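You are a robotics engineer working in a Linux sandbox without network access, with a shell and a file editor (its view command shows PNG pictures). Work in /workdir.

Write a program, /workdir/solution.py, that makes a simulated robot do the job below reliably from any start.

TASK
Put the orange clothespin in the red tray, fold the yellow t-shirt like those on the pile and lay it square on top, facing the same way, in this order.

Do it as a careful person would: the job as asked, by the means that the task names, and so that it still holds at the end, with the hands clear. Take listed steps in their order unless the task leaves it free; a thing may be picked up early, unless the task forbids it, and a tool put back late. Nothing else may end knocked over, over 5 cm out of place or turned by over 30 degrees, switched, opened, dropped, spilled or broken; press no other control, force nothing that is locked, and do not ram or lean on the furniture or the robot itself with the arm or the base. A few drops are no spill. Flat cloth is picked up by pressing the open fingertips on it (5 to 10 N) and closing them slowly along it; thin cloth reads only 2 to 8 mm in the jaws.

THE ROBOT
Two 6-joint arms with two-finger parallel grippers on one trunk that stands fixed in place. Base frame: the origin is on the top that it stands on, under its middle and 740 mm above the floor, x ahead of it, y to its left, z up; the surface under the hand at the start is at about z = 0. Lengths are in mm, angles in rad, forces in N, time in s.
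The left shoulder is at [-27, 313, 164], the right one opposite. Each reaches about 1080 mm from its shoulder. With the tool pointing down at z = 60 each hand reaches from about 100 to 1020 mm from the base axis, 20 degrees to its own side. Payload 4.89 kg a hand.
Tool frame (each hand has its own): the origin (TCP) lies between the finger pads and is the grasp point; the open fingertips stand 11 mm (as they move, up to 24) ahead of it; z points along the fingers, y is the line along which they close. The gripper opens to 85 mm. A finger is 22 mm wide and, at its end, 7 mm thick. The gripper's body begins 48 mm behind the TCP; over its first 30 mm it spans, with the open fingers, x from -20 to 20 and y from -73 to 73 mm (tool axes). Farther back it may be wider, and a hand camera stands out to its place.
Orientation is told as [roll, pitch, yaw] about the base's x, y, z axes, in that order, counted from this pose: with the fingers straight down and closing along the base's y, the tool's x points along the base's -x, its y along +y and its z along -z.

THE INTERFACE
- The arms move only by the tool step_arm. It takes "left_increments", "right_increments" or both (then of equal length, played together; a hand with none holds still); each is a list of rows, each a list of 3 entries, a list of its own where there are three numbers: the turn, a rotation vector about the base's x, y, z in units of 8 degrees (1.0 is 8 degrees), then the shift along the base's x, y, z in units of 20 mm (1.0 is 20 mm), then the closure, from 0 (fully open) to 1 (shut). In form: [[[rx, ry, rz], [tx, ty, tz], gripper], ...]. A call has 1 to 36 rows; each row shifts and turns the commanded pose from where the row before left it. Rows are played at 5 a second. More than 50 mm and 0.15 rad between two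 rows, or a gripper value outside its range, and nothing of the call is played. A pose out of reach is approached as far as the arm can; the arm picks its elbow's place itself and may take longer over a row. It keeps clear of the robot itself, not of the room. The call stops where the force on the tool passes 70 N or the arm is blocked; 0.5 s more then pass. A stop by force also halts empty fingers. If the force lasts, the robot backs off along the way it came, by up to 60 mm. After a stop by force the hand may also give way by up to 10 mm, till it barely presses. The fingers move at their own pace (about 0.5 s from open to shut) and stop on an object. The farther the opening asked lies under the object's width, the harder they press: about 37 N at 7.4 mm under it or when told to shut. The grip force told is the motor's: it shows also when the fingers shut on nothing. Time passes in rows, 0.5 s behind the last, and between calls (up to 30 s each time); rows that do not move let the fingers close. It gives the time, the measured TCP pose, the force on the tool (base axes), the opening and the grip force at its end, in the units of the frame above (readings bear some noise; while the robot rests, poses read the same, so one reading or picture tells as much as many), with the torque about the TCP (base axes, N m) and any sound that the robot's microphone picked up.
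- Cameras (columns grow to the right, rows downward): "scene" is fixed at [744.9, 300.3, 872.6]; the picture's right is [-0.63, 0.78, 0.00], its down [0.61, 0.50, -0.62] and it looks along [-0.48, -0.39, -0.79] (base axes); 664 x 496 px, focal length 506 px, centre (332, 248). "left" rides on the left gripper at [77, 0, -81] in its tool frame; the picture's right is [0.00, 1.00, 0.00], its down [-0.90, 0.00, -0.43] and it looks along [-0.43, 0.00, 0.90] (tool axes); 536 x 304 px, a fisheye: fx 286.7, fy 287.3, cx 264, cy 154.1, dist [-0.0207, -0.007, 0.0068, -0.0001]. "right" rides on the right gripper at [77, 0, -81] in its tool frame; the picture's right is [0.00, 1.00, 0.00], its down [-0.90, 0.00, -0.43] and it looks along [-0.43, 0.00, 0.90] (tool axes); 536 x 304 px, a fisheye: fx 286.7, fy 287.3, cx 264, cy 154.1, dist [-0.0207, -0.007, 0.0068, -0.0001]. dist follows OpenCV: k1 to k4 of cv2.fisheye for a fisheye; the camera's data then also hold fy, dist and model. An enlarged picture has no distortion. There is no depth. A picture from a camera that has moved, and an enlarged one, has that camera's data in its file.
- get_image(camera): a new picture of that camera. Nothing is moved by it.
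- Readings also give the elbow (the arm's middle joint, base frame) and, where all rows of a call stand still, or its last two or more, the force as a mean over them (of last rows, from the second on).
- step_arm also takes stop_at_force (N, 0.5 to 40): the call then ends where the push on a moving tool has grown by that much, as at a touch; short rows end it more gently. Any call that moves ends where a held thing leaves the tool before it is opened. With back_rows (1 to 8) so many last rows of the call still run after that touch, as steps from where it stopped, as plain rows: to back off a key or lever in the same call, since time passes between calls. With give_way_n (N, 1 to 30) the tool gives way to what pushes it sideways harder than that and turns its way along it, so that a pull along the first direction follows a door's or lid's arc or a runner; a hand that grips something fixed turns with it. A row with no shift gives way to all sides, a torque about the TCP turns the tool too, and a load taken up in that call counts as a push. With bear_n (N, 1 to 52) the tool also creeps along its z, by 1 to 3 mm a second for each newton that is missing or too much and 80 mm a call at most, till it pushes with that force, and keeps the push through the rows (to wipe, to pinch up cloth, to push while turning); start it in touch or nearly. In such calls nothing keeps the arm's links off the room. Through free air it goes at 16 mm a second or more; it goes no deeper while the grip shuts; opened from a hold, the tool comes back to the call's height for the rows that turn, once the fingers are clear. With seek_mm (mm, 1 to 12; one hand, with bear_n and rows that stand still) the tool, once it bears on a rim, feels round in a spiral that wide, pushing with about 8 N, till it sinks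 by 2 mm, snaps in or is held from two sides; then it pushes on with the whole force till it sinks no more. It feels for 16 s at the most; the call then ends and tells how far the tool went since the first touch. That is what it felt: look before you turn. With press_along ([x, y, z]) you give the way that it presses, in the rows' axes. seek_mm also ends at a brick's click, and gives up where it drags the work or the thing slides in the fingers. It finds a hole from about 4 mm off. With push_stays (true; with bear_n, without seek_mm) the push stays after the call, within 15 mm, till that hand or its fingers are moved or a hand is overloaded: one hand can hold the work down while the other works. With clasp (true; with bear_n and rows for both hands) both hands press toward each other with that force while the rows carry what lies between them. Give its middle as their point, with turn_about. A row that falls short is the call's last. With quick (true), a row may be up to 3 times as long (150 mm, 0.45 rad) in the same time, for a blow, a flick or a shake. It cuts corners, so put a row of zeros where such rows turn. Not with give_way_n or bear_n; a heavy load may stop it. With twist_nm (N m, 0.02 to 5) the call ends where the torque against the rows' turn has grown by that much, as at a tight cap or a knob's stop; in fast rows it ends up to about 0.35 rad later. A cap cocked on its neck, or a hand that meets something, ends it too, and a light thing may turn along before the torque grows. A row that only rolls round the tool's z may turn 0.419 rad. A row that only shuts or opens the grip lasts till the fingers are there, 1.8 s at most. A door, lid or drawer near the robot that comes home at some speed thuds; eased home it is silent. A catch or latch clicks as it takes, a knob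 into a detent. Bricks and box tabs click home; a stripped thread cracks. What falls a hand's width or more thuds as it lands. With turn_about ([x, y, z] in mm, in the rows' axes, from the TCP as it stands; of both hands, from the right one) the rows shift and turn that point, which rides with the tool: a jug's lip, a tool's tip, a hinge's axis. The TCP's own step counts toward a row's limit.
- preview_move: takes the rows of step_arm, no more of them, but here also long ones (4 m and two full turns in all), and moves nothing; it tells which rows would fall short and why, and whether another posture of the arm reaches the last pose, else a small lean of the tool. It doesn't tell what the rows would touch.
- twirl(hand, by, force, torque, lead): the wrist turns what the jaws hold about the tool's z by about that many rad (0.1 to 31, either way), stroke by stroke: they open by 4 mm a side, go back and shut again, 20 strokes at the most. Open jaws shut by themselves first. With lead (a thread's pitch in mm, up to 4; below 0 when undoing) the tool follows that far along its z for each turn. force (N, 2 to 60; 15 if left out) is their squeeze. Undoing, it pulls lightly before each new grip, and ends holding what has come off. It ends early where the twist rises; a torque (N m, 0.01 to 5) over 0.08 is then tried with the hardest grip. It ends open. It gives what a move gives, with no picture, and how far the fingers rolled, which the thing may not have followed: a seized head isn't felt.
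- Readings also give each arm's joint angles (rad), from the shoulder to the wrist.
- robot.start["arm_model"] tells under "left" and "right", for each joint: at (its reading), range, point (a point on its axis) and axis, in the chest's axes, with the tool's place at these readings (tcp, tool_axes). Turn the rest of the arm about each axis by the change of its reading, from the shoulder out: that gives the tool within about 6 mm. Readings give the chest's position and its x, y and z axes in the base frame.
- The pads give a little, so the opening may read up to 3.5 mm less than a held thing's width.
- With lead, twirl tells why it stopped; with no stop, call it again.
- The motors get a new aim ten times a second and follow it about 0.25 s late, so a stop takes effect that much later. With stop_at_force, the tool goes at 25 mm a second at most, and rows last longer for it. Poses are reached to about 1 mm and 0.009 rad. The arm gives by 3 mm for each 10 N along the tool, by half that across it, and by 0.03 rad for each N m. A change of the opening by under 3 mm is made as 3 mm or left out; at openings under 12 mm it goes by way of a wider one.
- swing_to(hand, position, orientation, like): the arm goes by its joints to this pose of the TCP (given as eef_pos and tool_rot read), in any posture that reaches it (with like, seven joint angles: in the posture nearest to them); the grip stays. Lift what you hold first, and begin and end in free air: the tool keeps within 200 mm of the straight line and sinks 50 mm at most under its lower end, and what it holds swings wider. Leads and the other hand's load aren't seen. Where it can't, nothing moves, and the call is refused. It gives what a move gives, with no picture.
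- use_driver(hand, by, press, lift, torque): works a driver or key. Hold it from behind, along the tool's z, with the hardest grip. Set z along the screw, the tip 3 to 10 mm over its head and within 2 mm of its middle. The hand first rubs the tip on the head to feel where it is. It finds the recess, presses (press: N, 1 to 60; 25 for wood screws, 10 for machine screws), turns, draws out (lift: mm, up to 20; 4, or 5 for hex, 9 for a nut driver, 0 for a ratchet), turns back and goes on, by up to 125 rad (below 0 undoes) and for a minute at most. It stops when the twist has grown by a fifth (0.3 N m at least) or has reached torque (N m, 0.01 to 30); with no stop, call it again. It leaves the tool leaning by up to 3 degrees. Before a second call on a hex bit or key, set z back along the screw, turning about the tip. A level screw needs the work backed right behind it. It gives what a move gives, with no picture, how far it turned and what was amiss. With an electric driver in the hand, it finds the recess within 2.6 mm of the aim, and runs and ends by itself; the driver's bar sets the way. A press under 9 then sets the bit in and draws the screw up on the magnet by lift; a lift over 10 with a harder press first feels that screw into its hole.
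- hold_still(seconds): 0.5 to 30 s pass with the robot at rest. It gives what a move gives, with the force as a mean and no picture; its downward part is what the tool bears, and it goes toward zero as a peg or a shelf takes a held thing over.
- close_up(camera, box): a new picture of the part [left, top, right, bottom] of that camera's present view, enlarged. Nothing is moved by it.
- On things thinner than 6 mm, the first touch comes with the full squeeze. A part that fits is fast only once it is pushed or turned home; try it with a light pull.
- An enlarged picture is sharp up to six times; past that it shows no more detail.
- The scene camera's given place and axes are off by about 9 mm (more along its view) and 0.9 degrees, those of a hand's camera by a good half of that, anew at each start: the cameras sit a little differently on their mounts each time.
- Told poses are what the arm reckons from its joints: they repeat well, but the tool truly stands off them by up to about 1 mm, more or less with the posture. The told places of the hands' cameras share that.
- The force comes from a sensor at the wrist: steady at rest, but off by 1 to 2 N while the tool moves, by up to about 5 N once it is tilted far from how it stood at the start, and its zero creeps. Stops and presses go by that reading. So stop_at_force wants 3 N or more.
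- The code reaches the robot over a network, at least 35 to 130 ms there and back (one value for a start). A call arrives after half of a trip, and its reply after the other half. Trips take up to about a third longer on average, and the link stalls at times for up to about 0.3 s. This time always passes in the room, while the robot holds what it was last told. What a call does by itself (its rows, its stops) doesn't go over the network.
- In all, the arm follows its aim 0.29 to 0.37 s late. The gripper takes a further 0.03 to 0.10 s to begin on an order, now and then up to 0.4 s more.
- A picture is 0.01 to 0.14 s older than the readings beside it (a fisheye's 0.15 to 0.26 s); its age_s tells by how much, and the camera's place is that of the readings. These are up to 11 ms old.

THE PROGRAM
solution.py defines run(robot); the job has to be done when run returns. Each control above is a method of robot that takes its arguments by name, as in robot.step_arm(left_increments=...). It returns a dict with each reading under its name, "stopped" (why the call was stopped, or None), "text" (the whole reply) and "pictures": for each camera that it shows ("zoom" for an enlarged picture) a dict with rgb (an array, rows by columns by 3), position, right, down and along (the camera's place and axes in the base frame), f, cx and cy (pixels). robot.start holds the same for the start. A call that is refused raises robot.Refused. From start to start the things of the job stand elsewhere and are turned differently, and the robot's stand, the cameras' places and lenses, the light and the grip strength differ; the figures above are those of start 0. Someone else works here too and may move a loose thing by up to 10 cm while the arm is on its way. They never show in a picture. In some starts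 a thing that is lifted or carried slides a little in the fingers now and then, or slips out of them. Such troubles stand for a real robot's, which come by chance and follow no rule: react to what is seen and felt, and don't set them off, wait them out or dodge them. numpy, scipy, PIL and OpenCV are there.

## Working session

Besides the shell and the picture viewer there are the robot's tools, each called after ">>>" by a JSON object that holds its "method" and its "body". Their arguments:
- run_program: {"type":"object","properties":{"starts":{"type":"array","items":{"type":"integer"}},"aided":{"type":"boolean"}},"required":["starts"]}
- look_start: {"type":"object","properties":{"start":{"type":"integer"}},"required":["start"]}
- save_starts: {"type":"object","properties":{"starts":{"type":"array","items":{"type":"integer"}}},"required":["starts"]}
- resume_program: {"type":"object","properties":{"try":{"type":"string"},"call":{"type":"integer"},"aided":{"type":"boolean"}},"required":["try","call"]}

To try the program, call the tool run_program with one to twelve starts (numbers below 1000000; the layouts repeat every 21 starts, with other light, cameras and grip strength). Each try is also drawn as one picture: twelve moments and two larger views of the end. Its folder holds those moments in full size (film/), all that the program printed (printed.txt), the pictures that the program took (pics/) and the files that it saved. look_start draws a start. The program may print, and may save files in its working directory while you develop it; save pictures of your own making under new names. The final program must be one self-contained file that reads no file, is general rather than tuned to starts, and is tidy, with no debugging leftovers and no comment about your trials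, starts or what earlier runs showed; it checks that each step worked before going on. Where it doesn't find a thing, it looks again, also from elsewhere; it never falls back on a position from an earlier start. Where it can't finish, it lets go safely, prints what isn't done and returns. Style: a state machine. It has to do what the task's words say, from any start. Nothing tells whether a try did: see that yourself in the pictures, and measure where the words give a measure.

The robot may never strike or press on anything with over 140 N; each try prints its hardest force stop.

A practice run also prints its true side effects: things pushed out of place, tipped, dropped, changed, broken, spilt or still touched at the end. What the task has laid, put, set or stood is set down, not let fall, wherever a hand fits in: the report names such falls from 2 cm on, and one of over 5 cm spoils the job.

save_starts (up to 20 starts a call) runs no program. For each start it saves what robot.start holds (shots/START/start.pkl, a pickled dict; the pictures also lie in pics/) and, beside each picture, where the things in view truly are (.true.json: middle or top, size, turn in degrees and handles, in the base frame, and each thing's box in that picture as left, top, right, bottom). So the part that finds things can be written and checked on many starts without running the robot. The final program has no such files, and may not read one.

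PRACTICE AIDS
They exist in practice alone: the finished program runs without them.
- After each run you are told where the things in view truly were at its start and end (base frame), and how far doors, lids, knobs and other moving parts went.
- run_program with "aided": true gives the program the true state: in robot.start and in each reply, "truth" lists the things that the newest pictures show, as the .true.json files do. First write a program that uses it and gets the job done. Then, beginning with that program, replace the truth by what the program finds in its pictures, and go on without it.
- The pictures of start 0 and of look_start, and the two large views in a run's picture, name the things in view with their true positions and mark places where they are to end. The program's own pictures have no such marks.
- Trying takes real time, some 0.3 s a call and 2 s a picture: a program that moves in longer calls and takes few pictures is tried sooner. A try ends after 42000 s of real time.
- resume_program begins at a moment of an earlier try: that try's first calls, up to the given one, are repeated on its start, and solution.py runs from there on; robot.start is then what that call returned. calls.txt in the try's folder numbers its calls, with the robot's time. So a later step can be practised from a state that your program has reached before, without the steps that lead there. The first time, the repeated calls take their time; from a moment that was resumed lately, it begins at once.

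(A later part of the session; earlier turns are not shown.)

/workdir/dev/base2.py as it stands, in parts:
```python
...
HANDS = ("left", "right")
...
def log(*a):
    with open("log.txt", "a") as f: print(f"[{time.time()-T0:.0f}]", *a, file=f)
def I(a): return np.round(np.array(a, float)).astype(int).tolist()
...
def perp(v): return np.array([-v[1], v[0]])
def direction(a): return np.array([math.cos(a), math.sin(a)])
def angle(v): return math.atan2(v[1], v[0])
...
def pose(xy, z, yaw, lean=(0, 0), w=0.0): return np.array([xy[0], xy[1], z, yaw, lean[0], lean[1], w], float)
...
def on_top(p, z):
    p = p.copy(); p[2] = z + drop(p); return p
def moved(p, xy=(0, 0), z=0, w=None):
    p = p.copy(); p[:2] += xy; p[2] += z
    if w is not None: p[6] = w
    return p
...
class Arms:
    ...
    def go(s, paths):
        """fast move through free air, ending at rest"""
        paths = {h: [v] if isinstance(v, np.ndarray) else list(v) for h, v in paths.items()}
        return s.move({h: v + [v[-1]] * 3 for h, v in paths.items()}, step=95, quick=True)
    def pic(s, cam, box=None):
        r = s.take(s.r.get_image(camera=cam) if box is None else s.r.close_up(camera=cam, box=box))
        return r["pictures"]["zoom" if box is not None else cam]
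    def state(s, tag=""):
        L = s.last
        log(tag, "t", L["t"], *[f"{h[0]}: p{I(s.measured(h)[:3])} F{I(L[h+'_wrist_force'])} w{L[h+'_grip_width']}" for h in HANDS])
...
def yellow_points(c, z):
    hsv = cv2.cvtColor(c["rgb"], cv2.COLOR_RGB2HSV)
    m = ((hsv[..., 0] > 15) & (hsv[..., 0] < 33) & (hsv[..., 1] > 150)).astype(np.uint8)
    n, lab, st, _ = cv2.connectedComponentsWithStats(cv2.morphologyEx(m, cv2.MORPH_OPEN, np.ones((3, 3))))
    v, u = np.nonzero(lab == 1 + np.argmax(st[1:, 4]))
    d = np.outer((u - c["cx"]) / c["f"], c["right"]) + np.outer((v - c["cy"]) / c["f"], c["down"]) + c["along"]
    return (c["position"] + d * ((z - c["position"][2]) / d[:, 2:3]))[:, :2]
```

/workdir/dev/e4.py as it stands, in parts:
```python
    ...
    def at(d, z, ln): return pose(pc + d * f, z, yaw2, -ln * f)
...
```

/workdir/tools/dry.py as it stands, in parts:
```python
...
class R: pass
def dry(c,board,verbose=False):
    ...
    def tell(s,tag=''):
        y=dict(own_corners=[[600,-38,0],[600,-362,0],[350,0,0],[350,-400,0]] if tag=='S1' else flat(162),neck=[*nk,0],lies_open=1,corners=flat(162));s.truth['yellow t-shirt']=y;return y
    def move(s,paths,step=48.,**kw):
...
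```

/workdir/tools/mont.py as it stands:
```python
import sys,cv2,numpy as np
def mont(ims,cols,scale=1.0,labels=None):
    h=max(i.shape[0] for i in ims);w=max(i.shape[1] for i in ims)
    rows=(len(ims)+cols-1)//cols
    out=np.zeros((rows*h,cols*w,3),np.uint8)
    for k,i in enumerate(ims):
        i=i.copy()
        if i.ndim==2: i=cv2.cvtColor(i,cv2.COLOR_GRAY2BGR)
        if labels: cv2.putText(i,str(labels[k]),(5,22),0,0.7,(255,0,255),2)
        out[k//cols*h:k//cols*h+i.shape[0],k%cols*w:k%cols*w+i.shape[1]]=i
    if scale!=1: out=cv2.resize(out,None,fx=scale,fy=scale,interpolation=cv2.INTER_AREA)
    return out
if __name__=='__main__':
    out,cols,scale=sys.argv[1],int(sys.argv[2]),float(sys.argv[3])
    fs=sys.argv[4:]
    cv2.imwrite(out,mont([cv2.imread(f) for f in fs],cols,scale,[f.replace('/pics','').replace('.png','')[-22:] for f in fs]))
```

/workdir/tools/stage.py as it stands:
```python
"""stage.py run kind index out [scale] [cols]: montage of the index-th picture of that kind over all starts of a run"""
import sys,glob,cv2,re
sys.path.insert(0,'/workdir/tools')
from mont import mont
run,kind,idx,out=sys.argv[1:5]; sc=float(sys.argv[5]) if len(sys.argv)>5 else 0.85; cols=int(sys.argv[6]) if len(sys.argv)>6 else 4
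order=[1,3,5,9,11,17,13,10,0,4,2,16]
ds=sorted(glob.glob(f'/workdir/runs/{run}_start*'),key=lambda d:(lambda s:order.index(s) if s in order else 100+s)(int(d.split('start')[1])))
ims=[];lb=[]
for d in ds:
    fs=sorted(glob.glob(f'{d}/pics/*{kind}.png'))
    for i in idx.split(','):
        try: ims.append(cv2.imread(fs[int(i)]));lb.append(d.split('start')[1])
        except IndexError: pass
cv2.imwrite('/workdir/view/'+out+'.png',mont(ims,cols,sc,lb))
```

View /workdir/view/a.png

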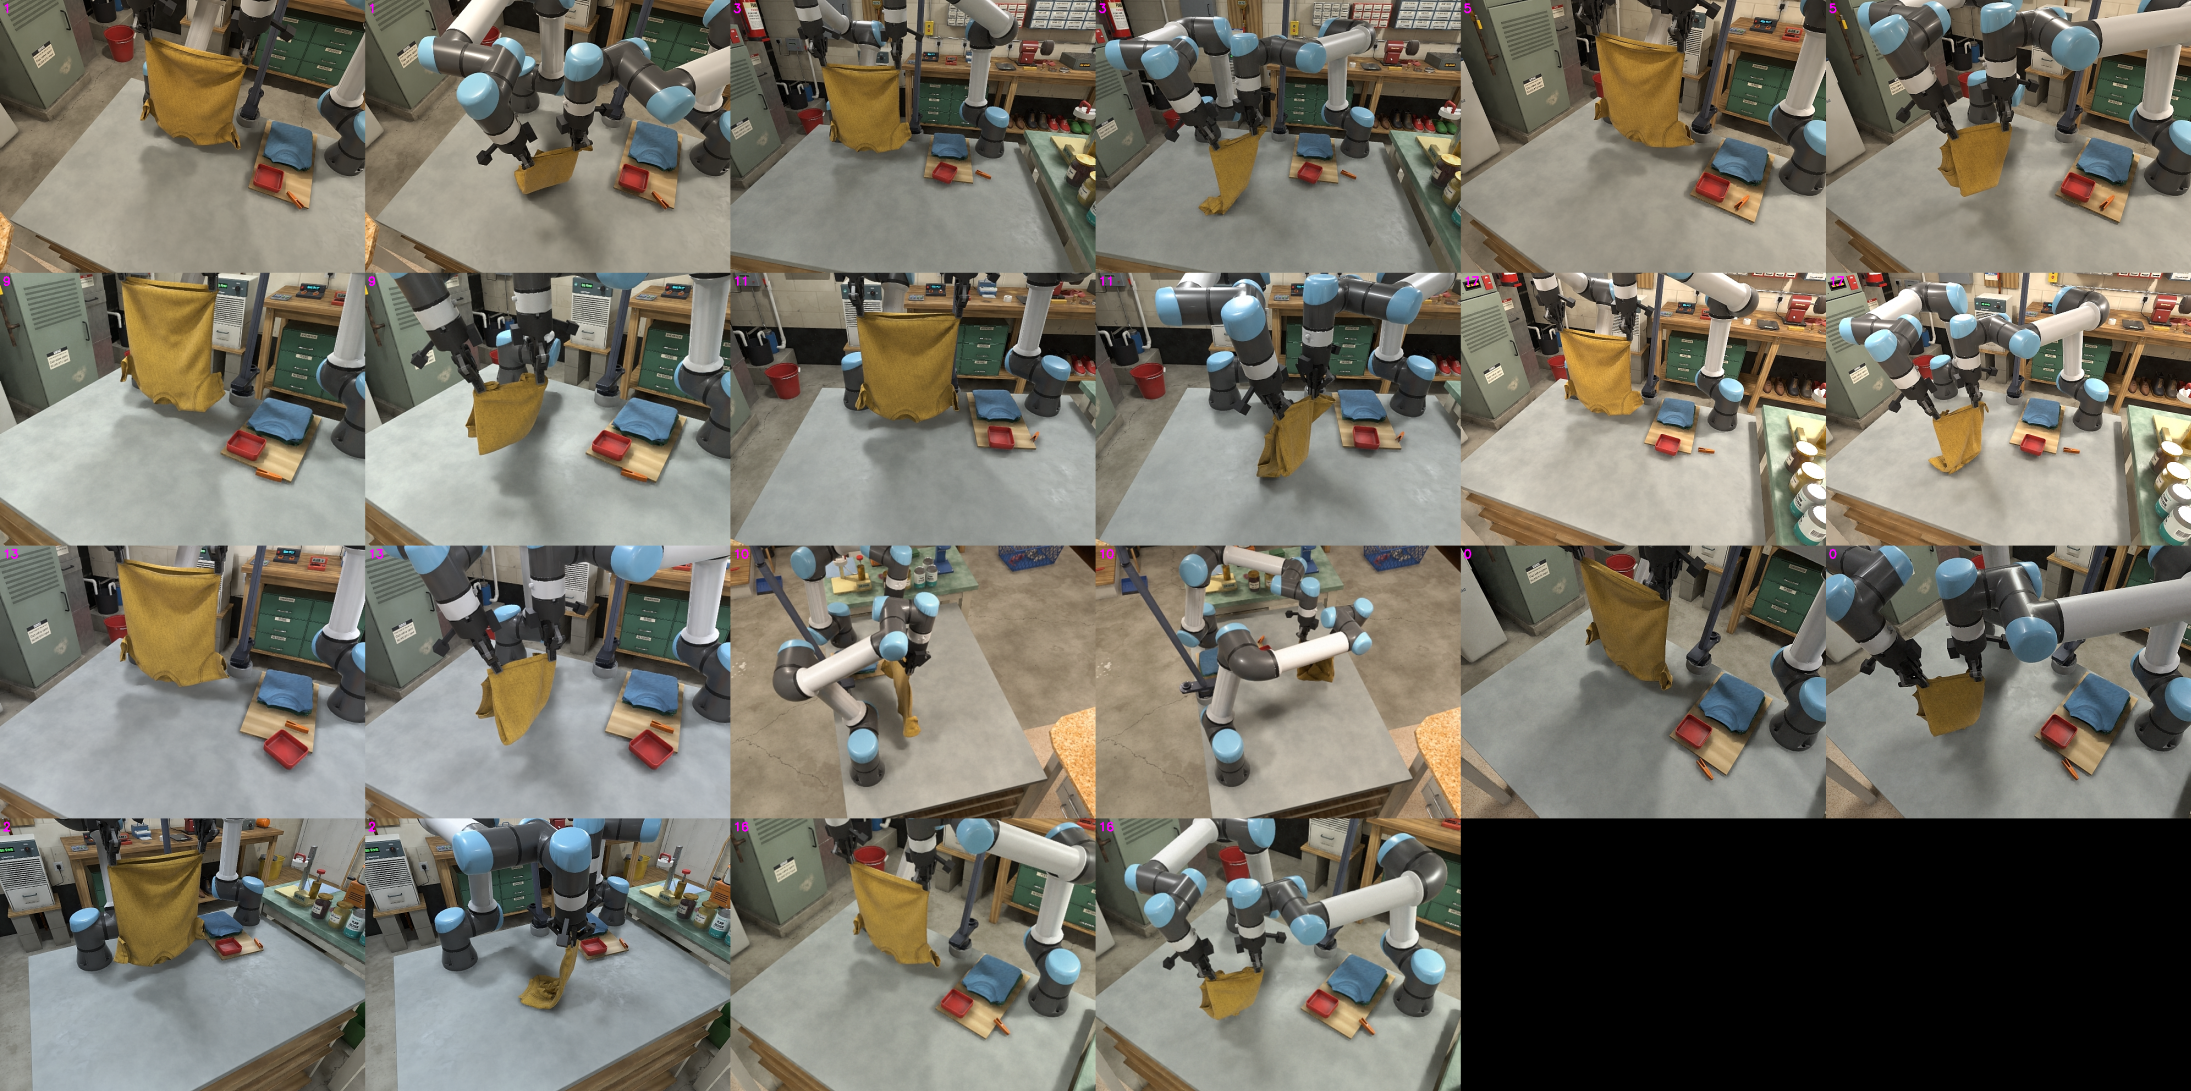

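View /workdir/view/b.png

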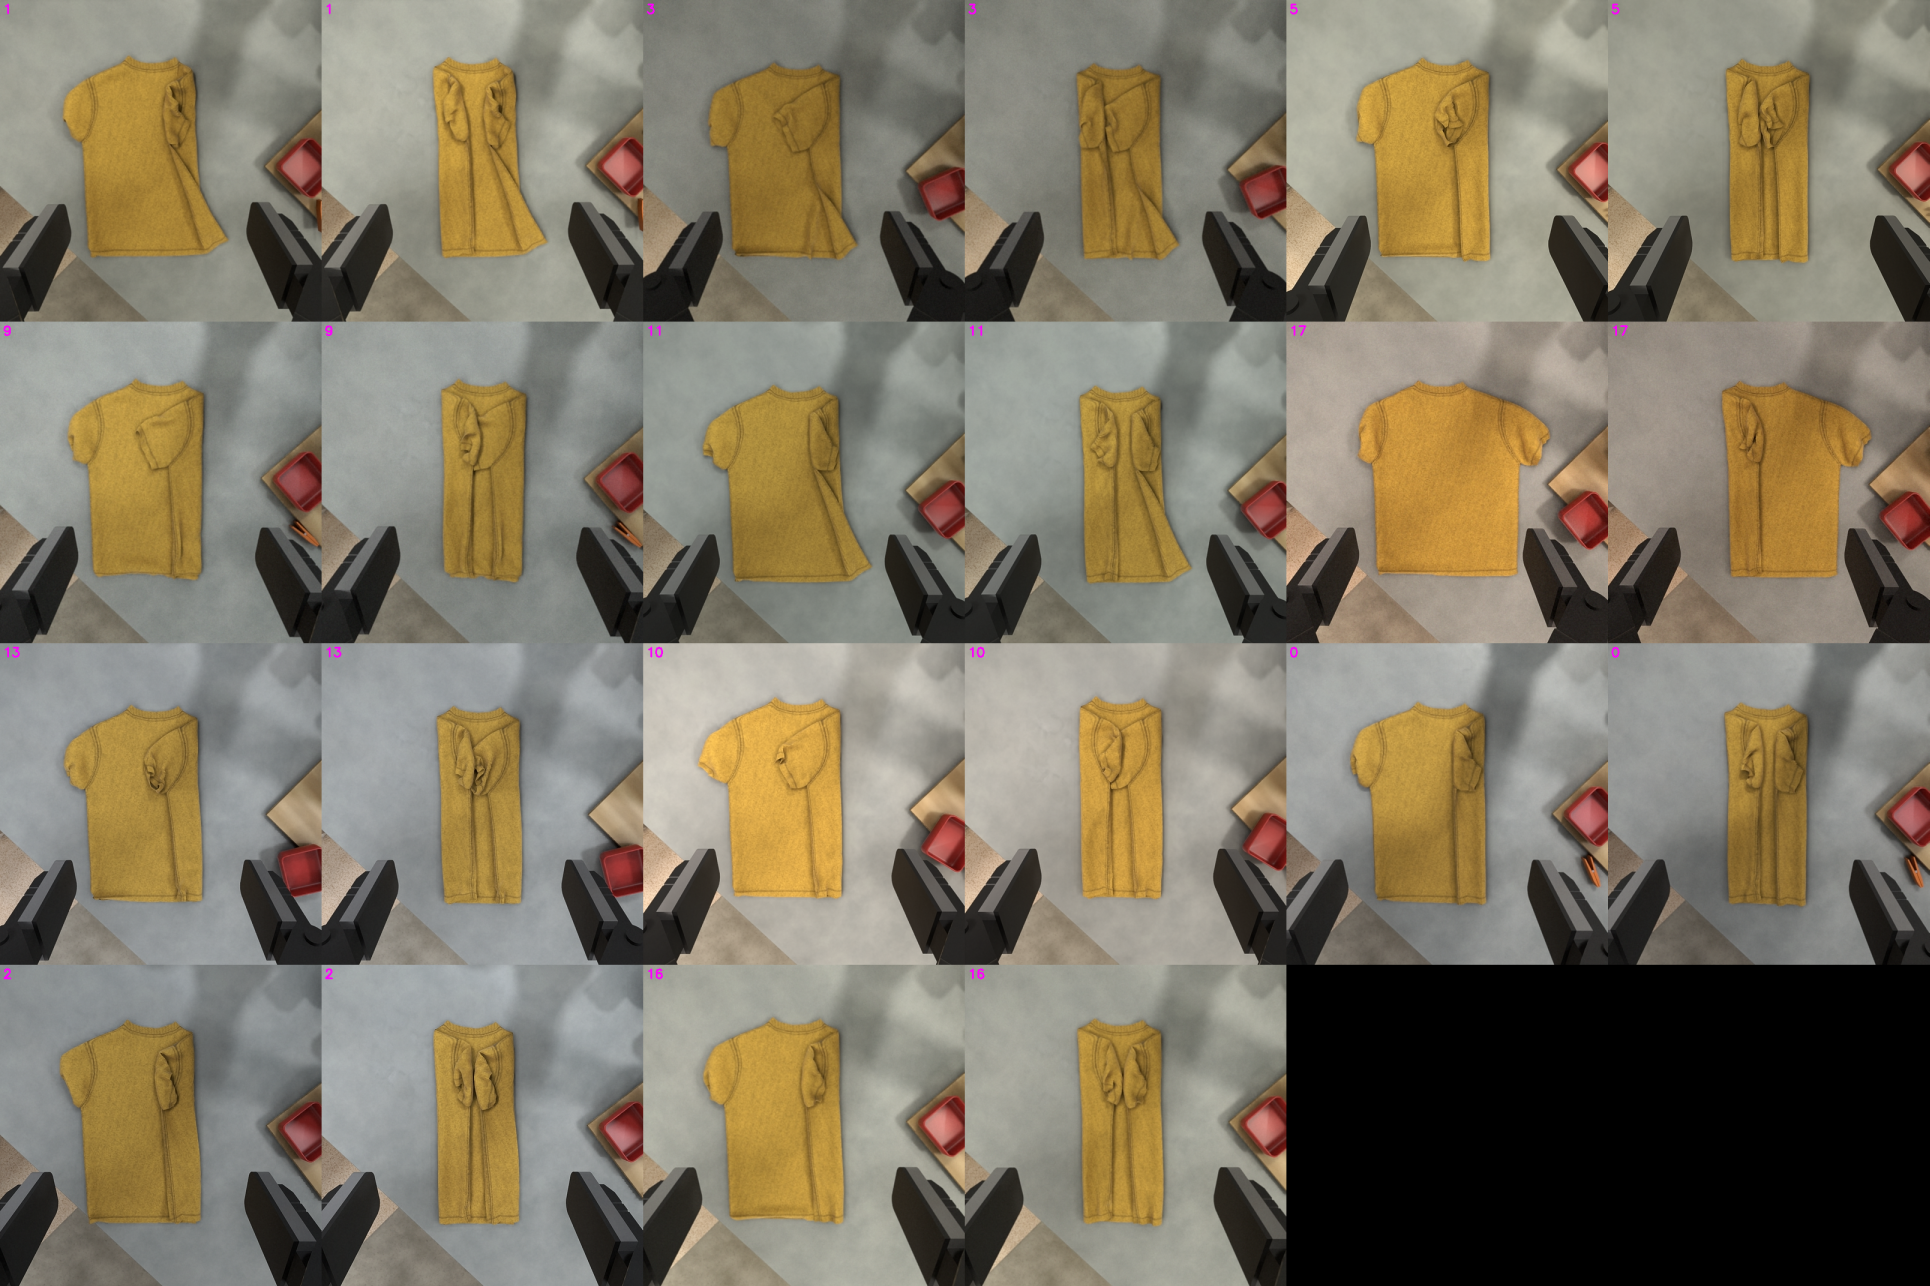

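```bash
cd /workdir
sed -n 62,80p runs/007_start0/calls.txt | cut -c1-120; grep -E "side own|half own| u \[" runs/007_start0/log.txt | cut -c1-220
cat > dev/r1.py <<'E'
BOX = [114, 4, 414, 304]
def seq(*ps): return {h: [p[h] for p in ps] for h in HANDS}
def two(f): return {h: f(h, s) for h, s in zip(HANDS, (1, -1))}
JAW = [184, 120, 344, 280]
def run(robot):
    a = Arms(robot); cam = a.pic("right", BOX); y = a.tell("start")
    u = direction(math.radians(45)); v = perp(u); neck = np.array(y["neck"])[:2]
    P = (yellow_points(cam, 12) - neck) @ np.array([u, v]).T
    lo, hi = np.percentile(P[:, 1], [0.3, 99.7]); neck = neck + v * (lo + hi) / 2; P[:, 1] -= (lo + hi) / 2
    log("width", hi - lo, "edge", [I(P[np.abs(P[:, 1] - k) < 4, 0].min()) for k in (-80, -68, -55, 0, 55, 68, 80)], "far", P[:, 0].max())
    # hand: (outer finger's face from neck, w, share of travel by the outer finger, z)
    par = {"left": (14, 40, 0.5, 2.5), "right": (8, 50, 0.8, 2.0)}
    def jaw(h, s, k):
        o, w, sh, z = par[h]; ww = w * (1 - k)
        p = on_top(pose(neck + (o + sh * w * k + ww / 2) * u + s * 66 * v, 0, angle(u) - s * math.pi / 2, 0.1 * s * v, ww), z); return p
    a.go(two(lambda h, s: [moved(a.at[h], z=20), moved(jaw(h, s, 0), z=120)]))
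    a.move(two(lambda h, s: [moved(jaw(h, s, 0), z=z) for z in (40, 12, 3, 0, 0)]), step=40); a.state("down")
    for h in HANDS: a.pic(h, JAW)
    a.move(two(lambda h, s: [jaw(h, s, k) for k in (.15, .3, .45, .6)])); a.state("mid")
    for h in HANDS: a.pic(h, JAW)
    a.move(two(lambda h, s: [jaw(h, s, k) for k in (.75, .9, 1, 1)])); a.state("shut")
    a.move(two(lambda h, s: [moved(a.at[h], 30 * u + 2 * s * v, 110)] * 2), step=30); a.state("up")
    for h in HANDS: a.pic(h, JAW)
    a.pic("scene"); a.tell("up")
E
cat dev/base2.py dev/r1.py > solution.py
```

```text
62 106.8 s step_arm
63 106.8 s get_image
64 111.4 s step_arm
65 111.4 s get_image
66 115.0 s step_arm
67 115.0 s get_image
68 117.2 s step_arm
69 119.7 s step_arm
70 121.7 s step_arm
71 121.7 s close_up
72 121.8 s close_up
73 121.8 s get_image
[676] side own [[633, 95, 18], [755, -44, 12], [556, -271, 1], [409, -115, 9]] neck [356, -232, 3] open 0.72 top 33.0 corners [[521, -319], [755, -44], [587, 137], [305, -165]]
[676] widths [[-174, 85], [-200, 83], [-159, 85], [-160, 85], [-161, 84]] u [-3, 440]
[795] side own [[640, 93, 18], [664, 49, 17], [462, -176, 15], [412, -115, 9]] neck [357, -231, 3] open 0.51 top 35.0 corners [[424, -286], [714, 12], [595, 135], [306, -162]]
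[795] widths [[-85, 86], [-82, 82], [-86, 81], [-91, 81], [-93, 79]] u [-3, 445]
[917] half own [[336, -221, 3], [382, -246, 4], [467, -171, 13], [418, -109, 9]] neck [362, -224, 2] open 0.26 top 36.0 corners [[429, -294], [559, -140], [444, -22], [298, -180]]
[917] u [-1, 215] v [-97, 83] own [[-7, 22], [6, -28], [119, -38], [130, 40]] neck [9, 1]
```

```bash
cd /workdir && ls && cat dev/base2.py
```

```text
dev
pics
runs
shots
solution.py
start0
tools
view
import math, time
import numpy as np, cv2
from scipy.spatial.transform import Rotation
HANDS = ("left", "right")
BASE = {"left": np.array([60.0, 420.0]), "right": np.array([60.0, -420.0])}
TOOL_DOWN = np.diag([-1.0, 1.0, -1.0])
T0 = time.time()
def log(*a):
    with open("log.txt", "a") as f: print(f"[{time.time()-T0:.0f}]", *a, file=f)
def I(a): return np.round(np.array(a, float)).astype(int).tolist()
def unit(v): v = np.asarray(v, float); return v / np.linalg.norm(v)
def perp(v): return np.array([-v[1], v[0]])
def direction(a): return np.array([math.cos(a), math.sin(a)])
def angle(v): return math.atan2(v[1], v[0])
def wrap(a): return (a + math.pi) % (2 * math.pi) - math.pi
def ahead(w): return 24 - 57.15 * (0.9947 - math.cos(math.asin(-0.103 + w / 114.3)))
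def pose(xy, z, yaw, lean=(0, 0), w=0.0): return np.array([xy[0], xy[1], z, yaw, lean[0], lean[1], w], float)
def turn_of(p): return Rotation.from_rotvec([-p[5], p[4], 0]) * Rotation.from_rotvec([0, 0, p[3]])
def axes_of(p): return turn_of(p).as_matrix() @ TOOL_DOWN
def tcp_of(p): return p[:3] - ahead(p[6]) * axes_of(p)[:, 2]
def drop(p):
    A = axes_of(p); return 11 * abs(A[2, 0]) + (p[6] / 2 + 7) * abs(A[2, 1])
def on_top(p, z):
    p = p.copy(); p[2] = z + drop(p); return p
def moved(p, xy=(0, 0), z=0, w=None):
    p = p.copy(); p[:2] += xy; p[2] += z
    if w is not None: p[6] = w
    return p
def heading(h, xy):
    d = np.asarray(xy)[:2] - BASE[h]; off = math.asin(min(1, 133 / np.linalg.norm(d)))
    return angle(d) + (off if h == "left" else -off)
def yaw_for(h, xy, camera_side):
    hd = heading(h, xy); return hd + wrap(angle(-np.asarray(camera_side)) - hd)
def yaw_closing(h, xy, closing):
    hd = heading(h, xy); return hd + wrap(2 * (angle(closing) - math.pi / 2 - hd)) / 2
def view_pose(target, height, yaw, tilt=0.0):
    p = pose((0, 0), 0, yaw, (0.4445 - tilt) * direction(yaw), 85)
    eye = np.asarray(target)[:2] - height * math.tan(tilt) * direction(yaw)
    p[:3] = np.array([*eye, height]) - axes_of(p) @ np.array([77.0, 0, -81 - ahead(85)])
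    return p
class Arms:
    def __init__(s, robot):
        s.r = robot; s.last = dict(robot.start); s.truth = {}; s.take(robot.start)
        s.at = {h: s.measured(h) for h in HANDS}
    def measured(s, h):
        R = Rotation.from_euler("xyz", s.last[h + "_tool_rot"]); up = R.apply([0, 0, 1])
        lean = up[:2] / max(np.hypot(*up[:2]), 1e-9) * math.acos(np.clip(up[2], -1, 1))
        yaw = (Rotation.from_rotvec([-lean[1], lean[0], 0]).inv() * R).as_rotvec()[2]
        q = s.last[h + "_joint angles"]; guess = q[6] - q[0] if h == "left" else q[0] - q[6]
        w = s.last[h + "_grip_width"]; w = 0 if s.last[h + "_finger_force"] > 5 else min(w, 85)
        p = pose((0, 0), 0, guess + wrap(yaw - guess), lean, w)
        p[:3] = np.array(s.last[h + "_eef_pos"]) + ahead(w) * axes_of(p)[:, 2]
        return p
    def take(s, r):
        s.last.update(r)
        for t in r.get("truth", []): s.truth[t["name"]] = t
        return r
    def rows(s, paths, step, quick=False):
        at = {h: s.at[h] for h in paths}; rows = {h: [] for h in paths}
        for k in range(len(next(iter(paths.values())))):
            n = 1
            while True:
                seg = {h: [at[h] + (paths[h][k] - at[h]) * i / n for i in range(n + 1)] for h in paths}
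                new = {h: [[((turn_of(b) * turn_of(a).inv()).as_rotvec() / math.radians(8)).tolist(), ((tcp_of(b) - tcp_of(a)) / 20).tolist(), float(np.clip(1 - b[6] / 85, 0, 1))] for a, b in zip(v, v[1:])] for h, v in seg.items()}
                over = max(max(np.linalg.norm(r[0]) * math.radians(8) / (0.3 if quick else 0.145), np.linalg.norm(r[1]) * 20 / step) for v in new.values() for r in v)
                if over <= 1: break
                n = max(n + 1, math.ceil(n * over))
            for h in paths: rows[h] += new[h]; at[h] = paths[h][k]
        return rows
    def move(s, paths, step=48.0, **kw):
        paths = {h: [v] if isinstance(v, np.ndarray) else list(v) for h, v in paths.items()}
        rows = s.rows(paths, step, kw.get("quick")); n = len(next(iter(rows.values())))
        for k in range(0, n, 36):
            r = s.take(s.r.step_arm(**{h + "_increments": v[k:k + 36] for h, v in rows.items()}, **kw))
            if r["stopped"]: log("STOP", r["stopped"][:110]); break
        for h in paths:
            m = s.measured(h); goal = paths[h][-1]
            err = np.linalg.norm(tcp_of(m) - tcp_of(goal)); ea = (turn_of(m) * turn_of(goal).inv()).magnitude()
            if r["stopped"] or err > 12 or ea > 0.1:
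                if not r["stopped"]: log("SHORT", h, round(err), round(ea, 2), I(goal[:3]), [l for l in r["text"].split("\n") if "short" in l][:1])
                m[6] = goal[6]; s.at[h] = m
            else: s.at[h] = goal.copy()
        return r
    def go(s, paths):
        """fast move through free air, ending at rest"""
        paths = {h: [v] if isinstance(v, np.ndarray) else list(v) for h, v in paths.items()}
        return s.move({h: v + [v[-1]] * 3 for h, v in paths.items()}, step=95, quick=True)
    def pic(s, cam, box=None):
        r = s.take(s.r.get_image(camera=cam) if box is None else s.r.close_up(camera=cam, box=box))
        return r["pictures"]["zoom" if box is not None else cam]
    def state(s, tag=""):
        L = s.last
        log(tag, "t", L["t"], *[f"{h[0]}: p{I(s.measured(h)[:3])} F{I(L[h+'_wrist_force'])} w{L[h+'_grip_width']}" for h in HANDS])
    def tell(s, tag=""):
        y = s.truth["yellow t-shirt"]
        log(tag, "own", I(y["own_corners"]), "neck", I(y["neck"]), "open", y["lies_open"], "top", y["top_z"], "corners", I(np.array(y["corners"])[:, :2]))
        return y
def project(c, P):
    d = np.asarray(P, float) - c["position"]
    x, y, z = d @ c["right"], d @ c["down"], d @ c["along"]
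    z = np.where(z > 1, z, 1e-3)
    return np.stack([c["cx"] + c["f"] * x / z, c["cy"] + c["f"] * y / z], -1)
def yellow_points(c, z):
    hsv = cv2.cvtColor(c["rgb"], cv2.COLOR_RGB2HSV)
    m = ((hsv[..., 0] > 15) & (hsv[..., 0] < 33) & (hsv[..., 1] > 150)).astype(np.uint8)
    n, lab, st, _ = cv2.connectedComponentsWithStats(cv2.morphologyEx(m, cv2.MORPH_OPEN, np.ones((3, 3))))
    v, u = np.nonzero(lab == 1 + np.argmax(st[1:, 4]))
    d = np.outer((u - c["cx"]) / c["f"], c["right"]) + np.outer((v - c["cy"]) / c["f"], c["down"]) + c["along"]
    return (c["position"] + d * ((z - c["position"][2]) / d[:, 2:3]))[:, :2]
```

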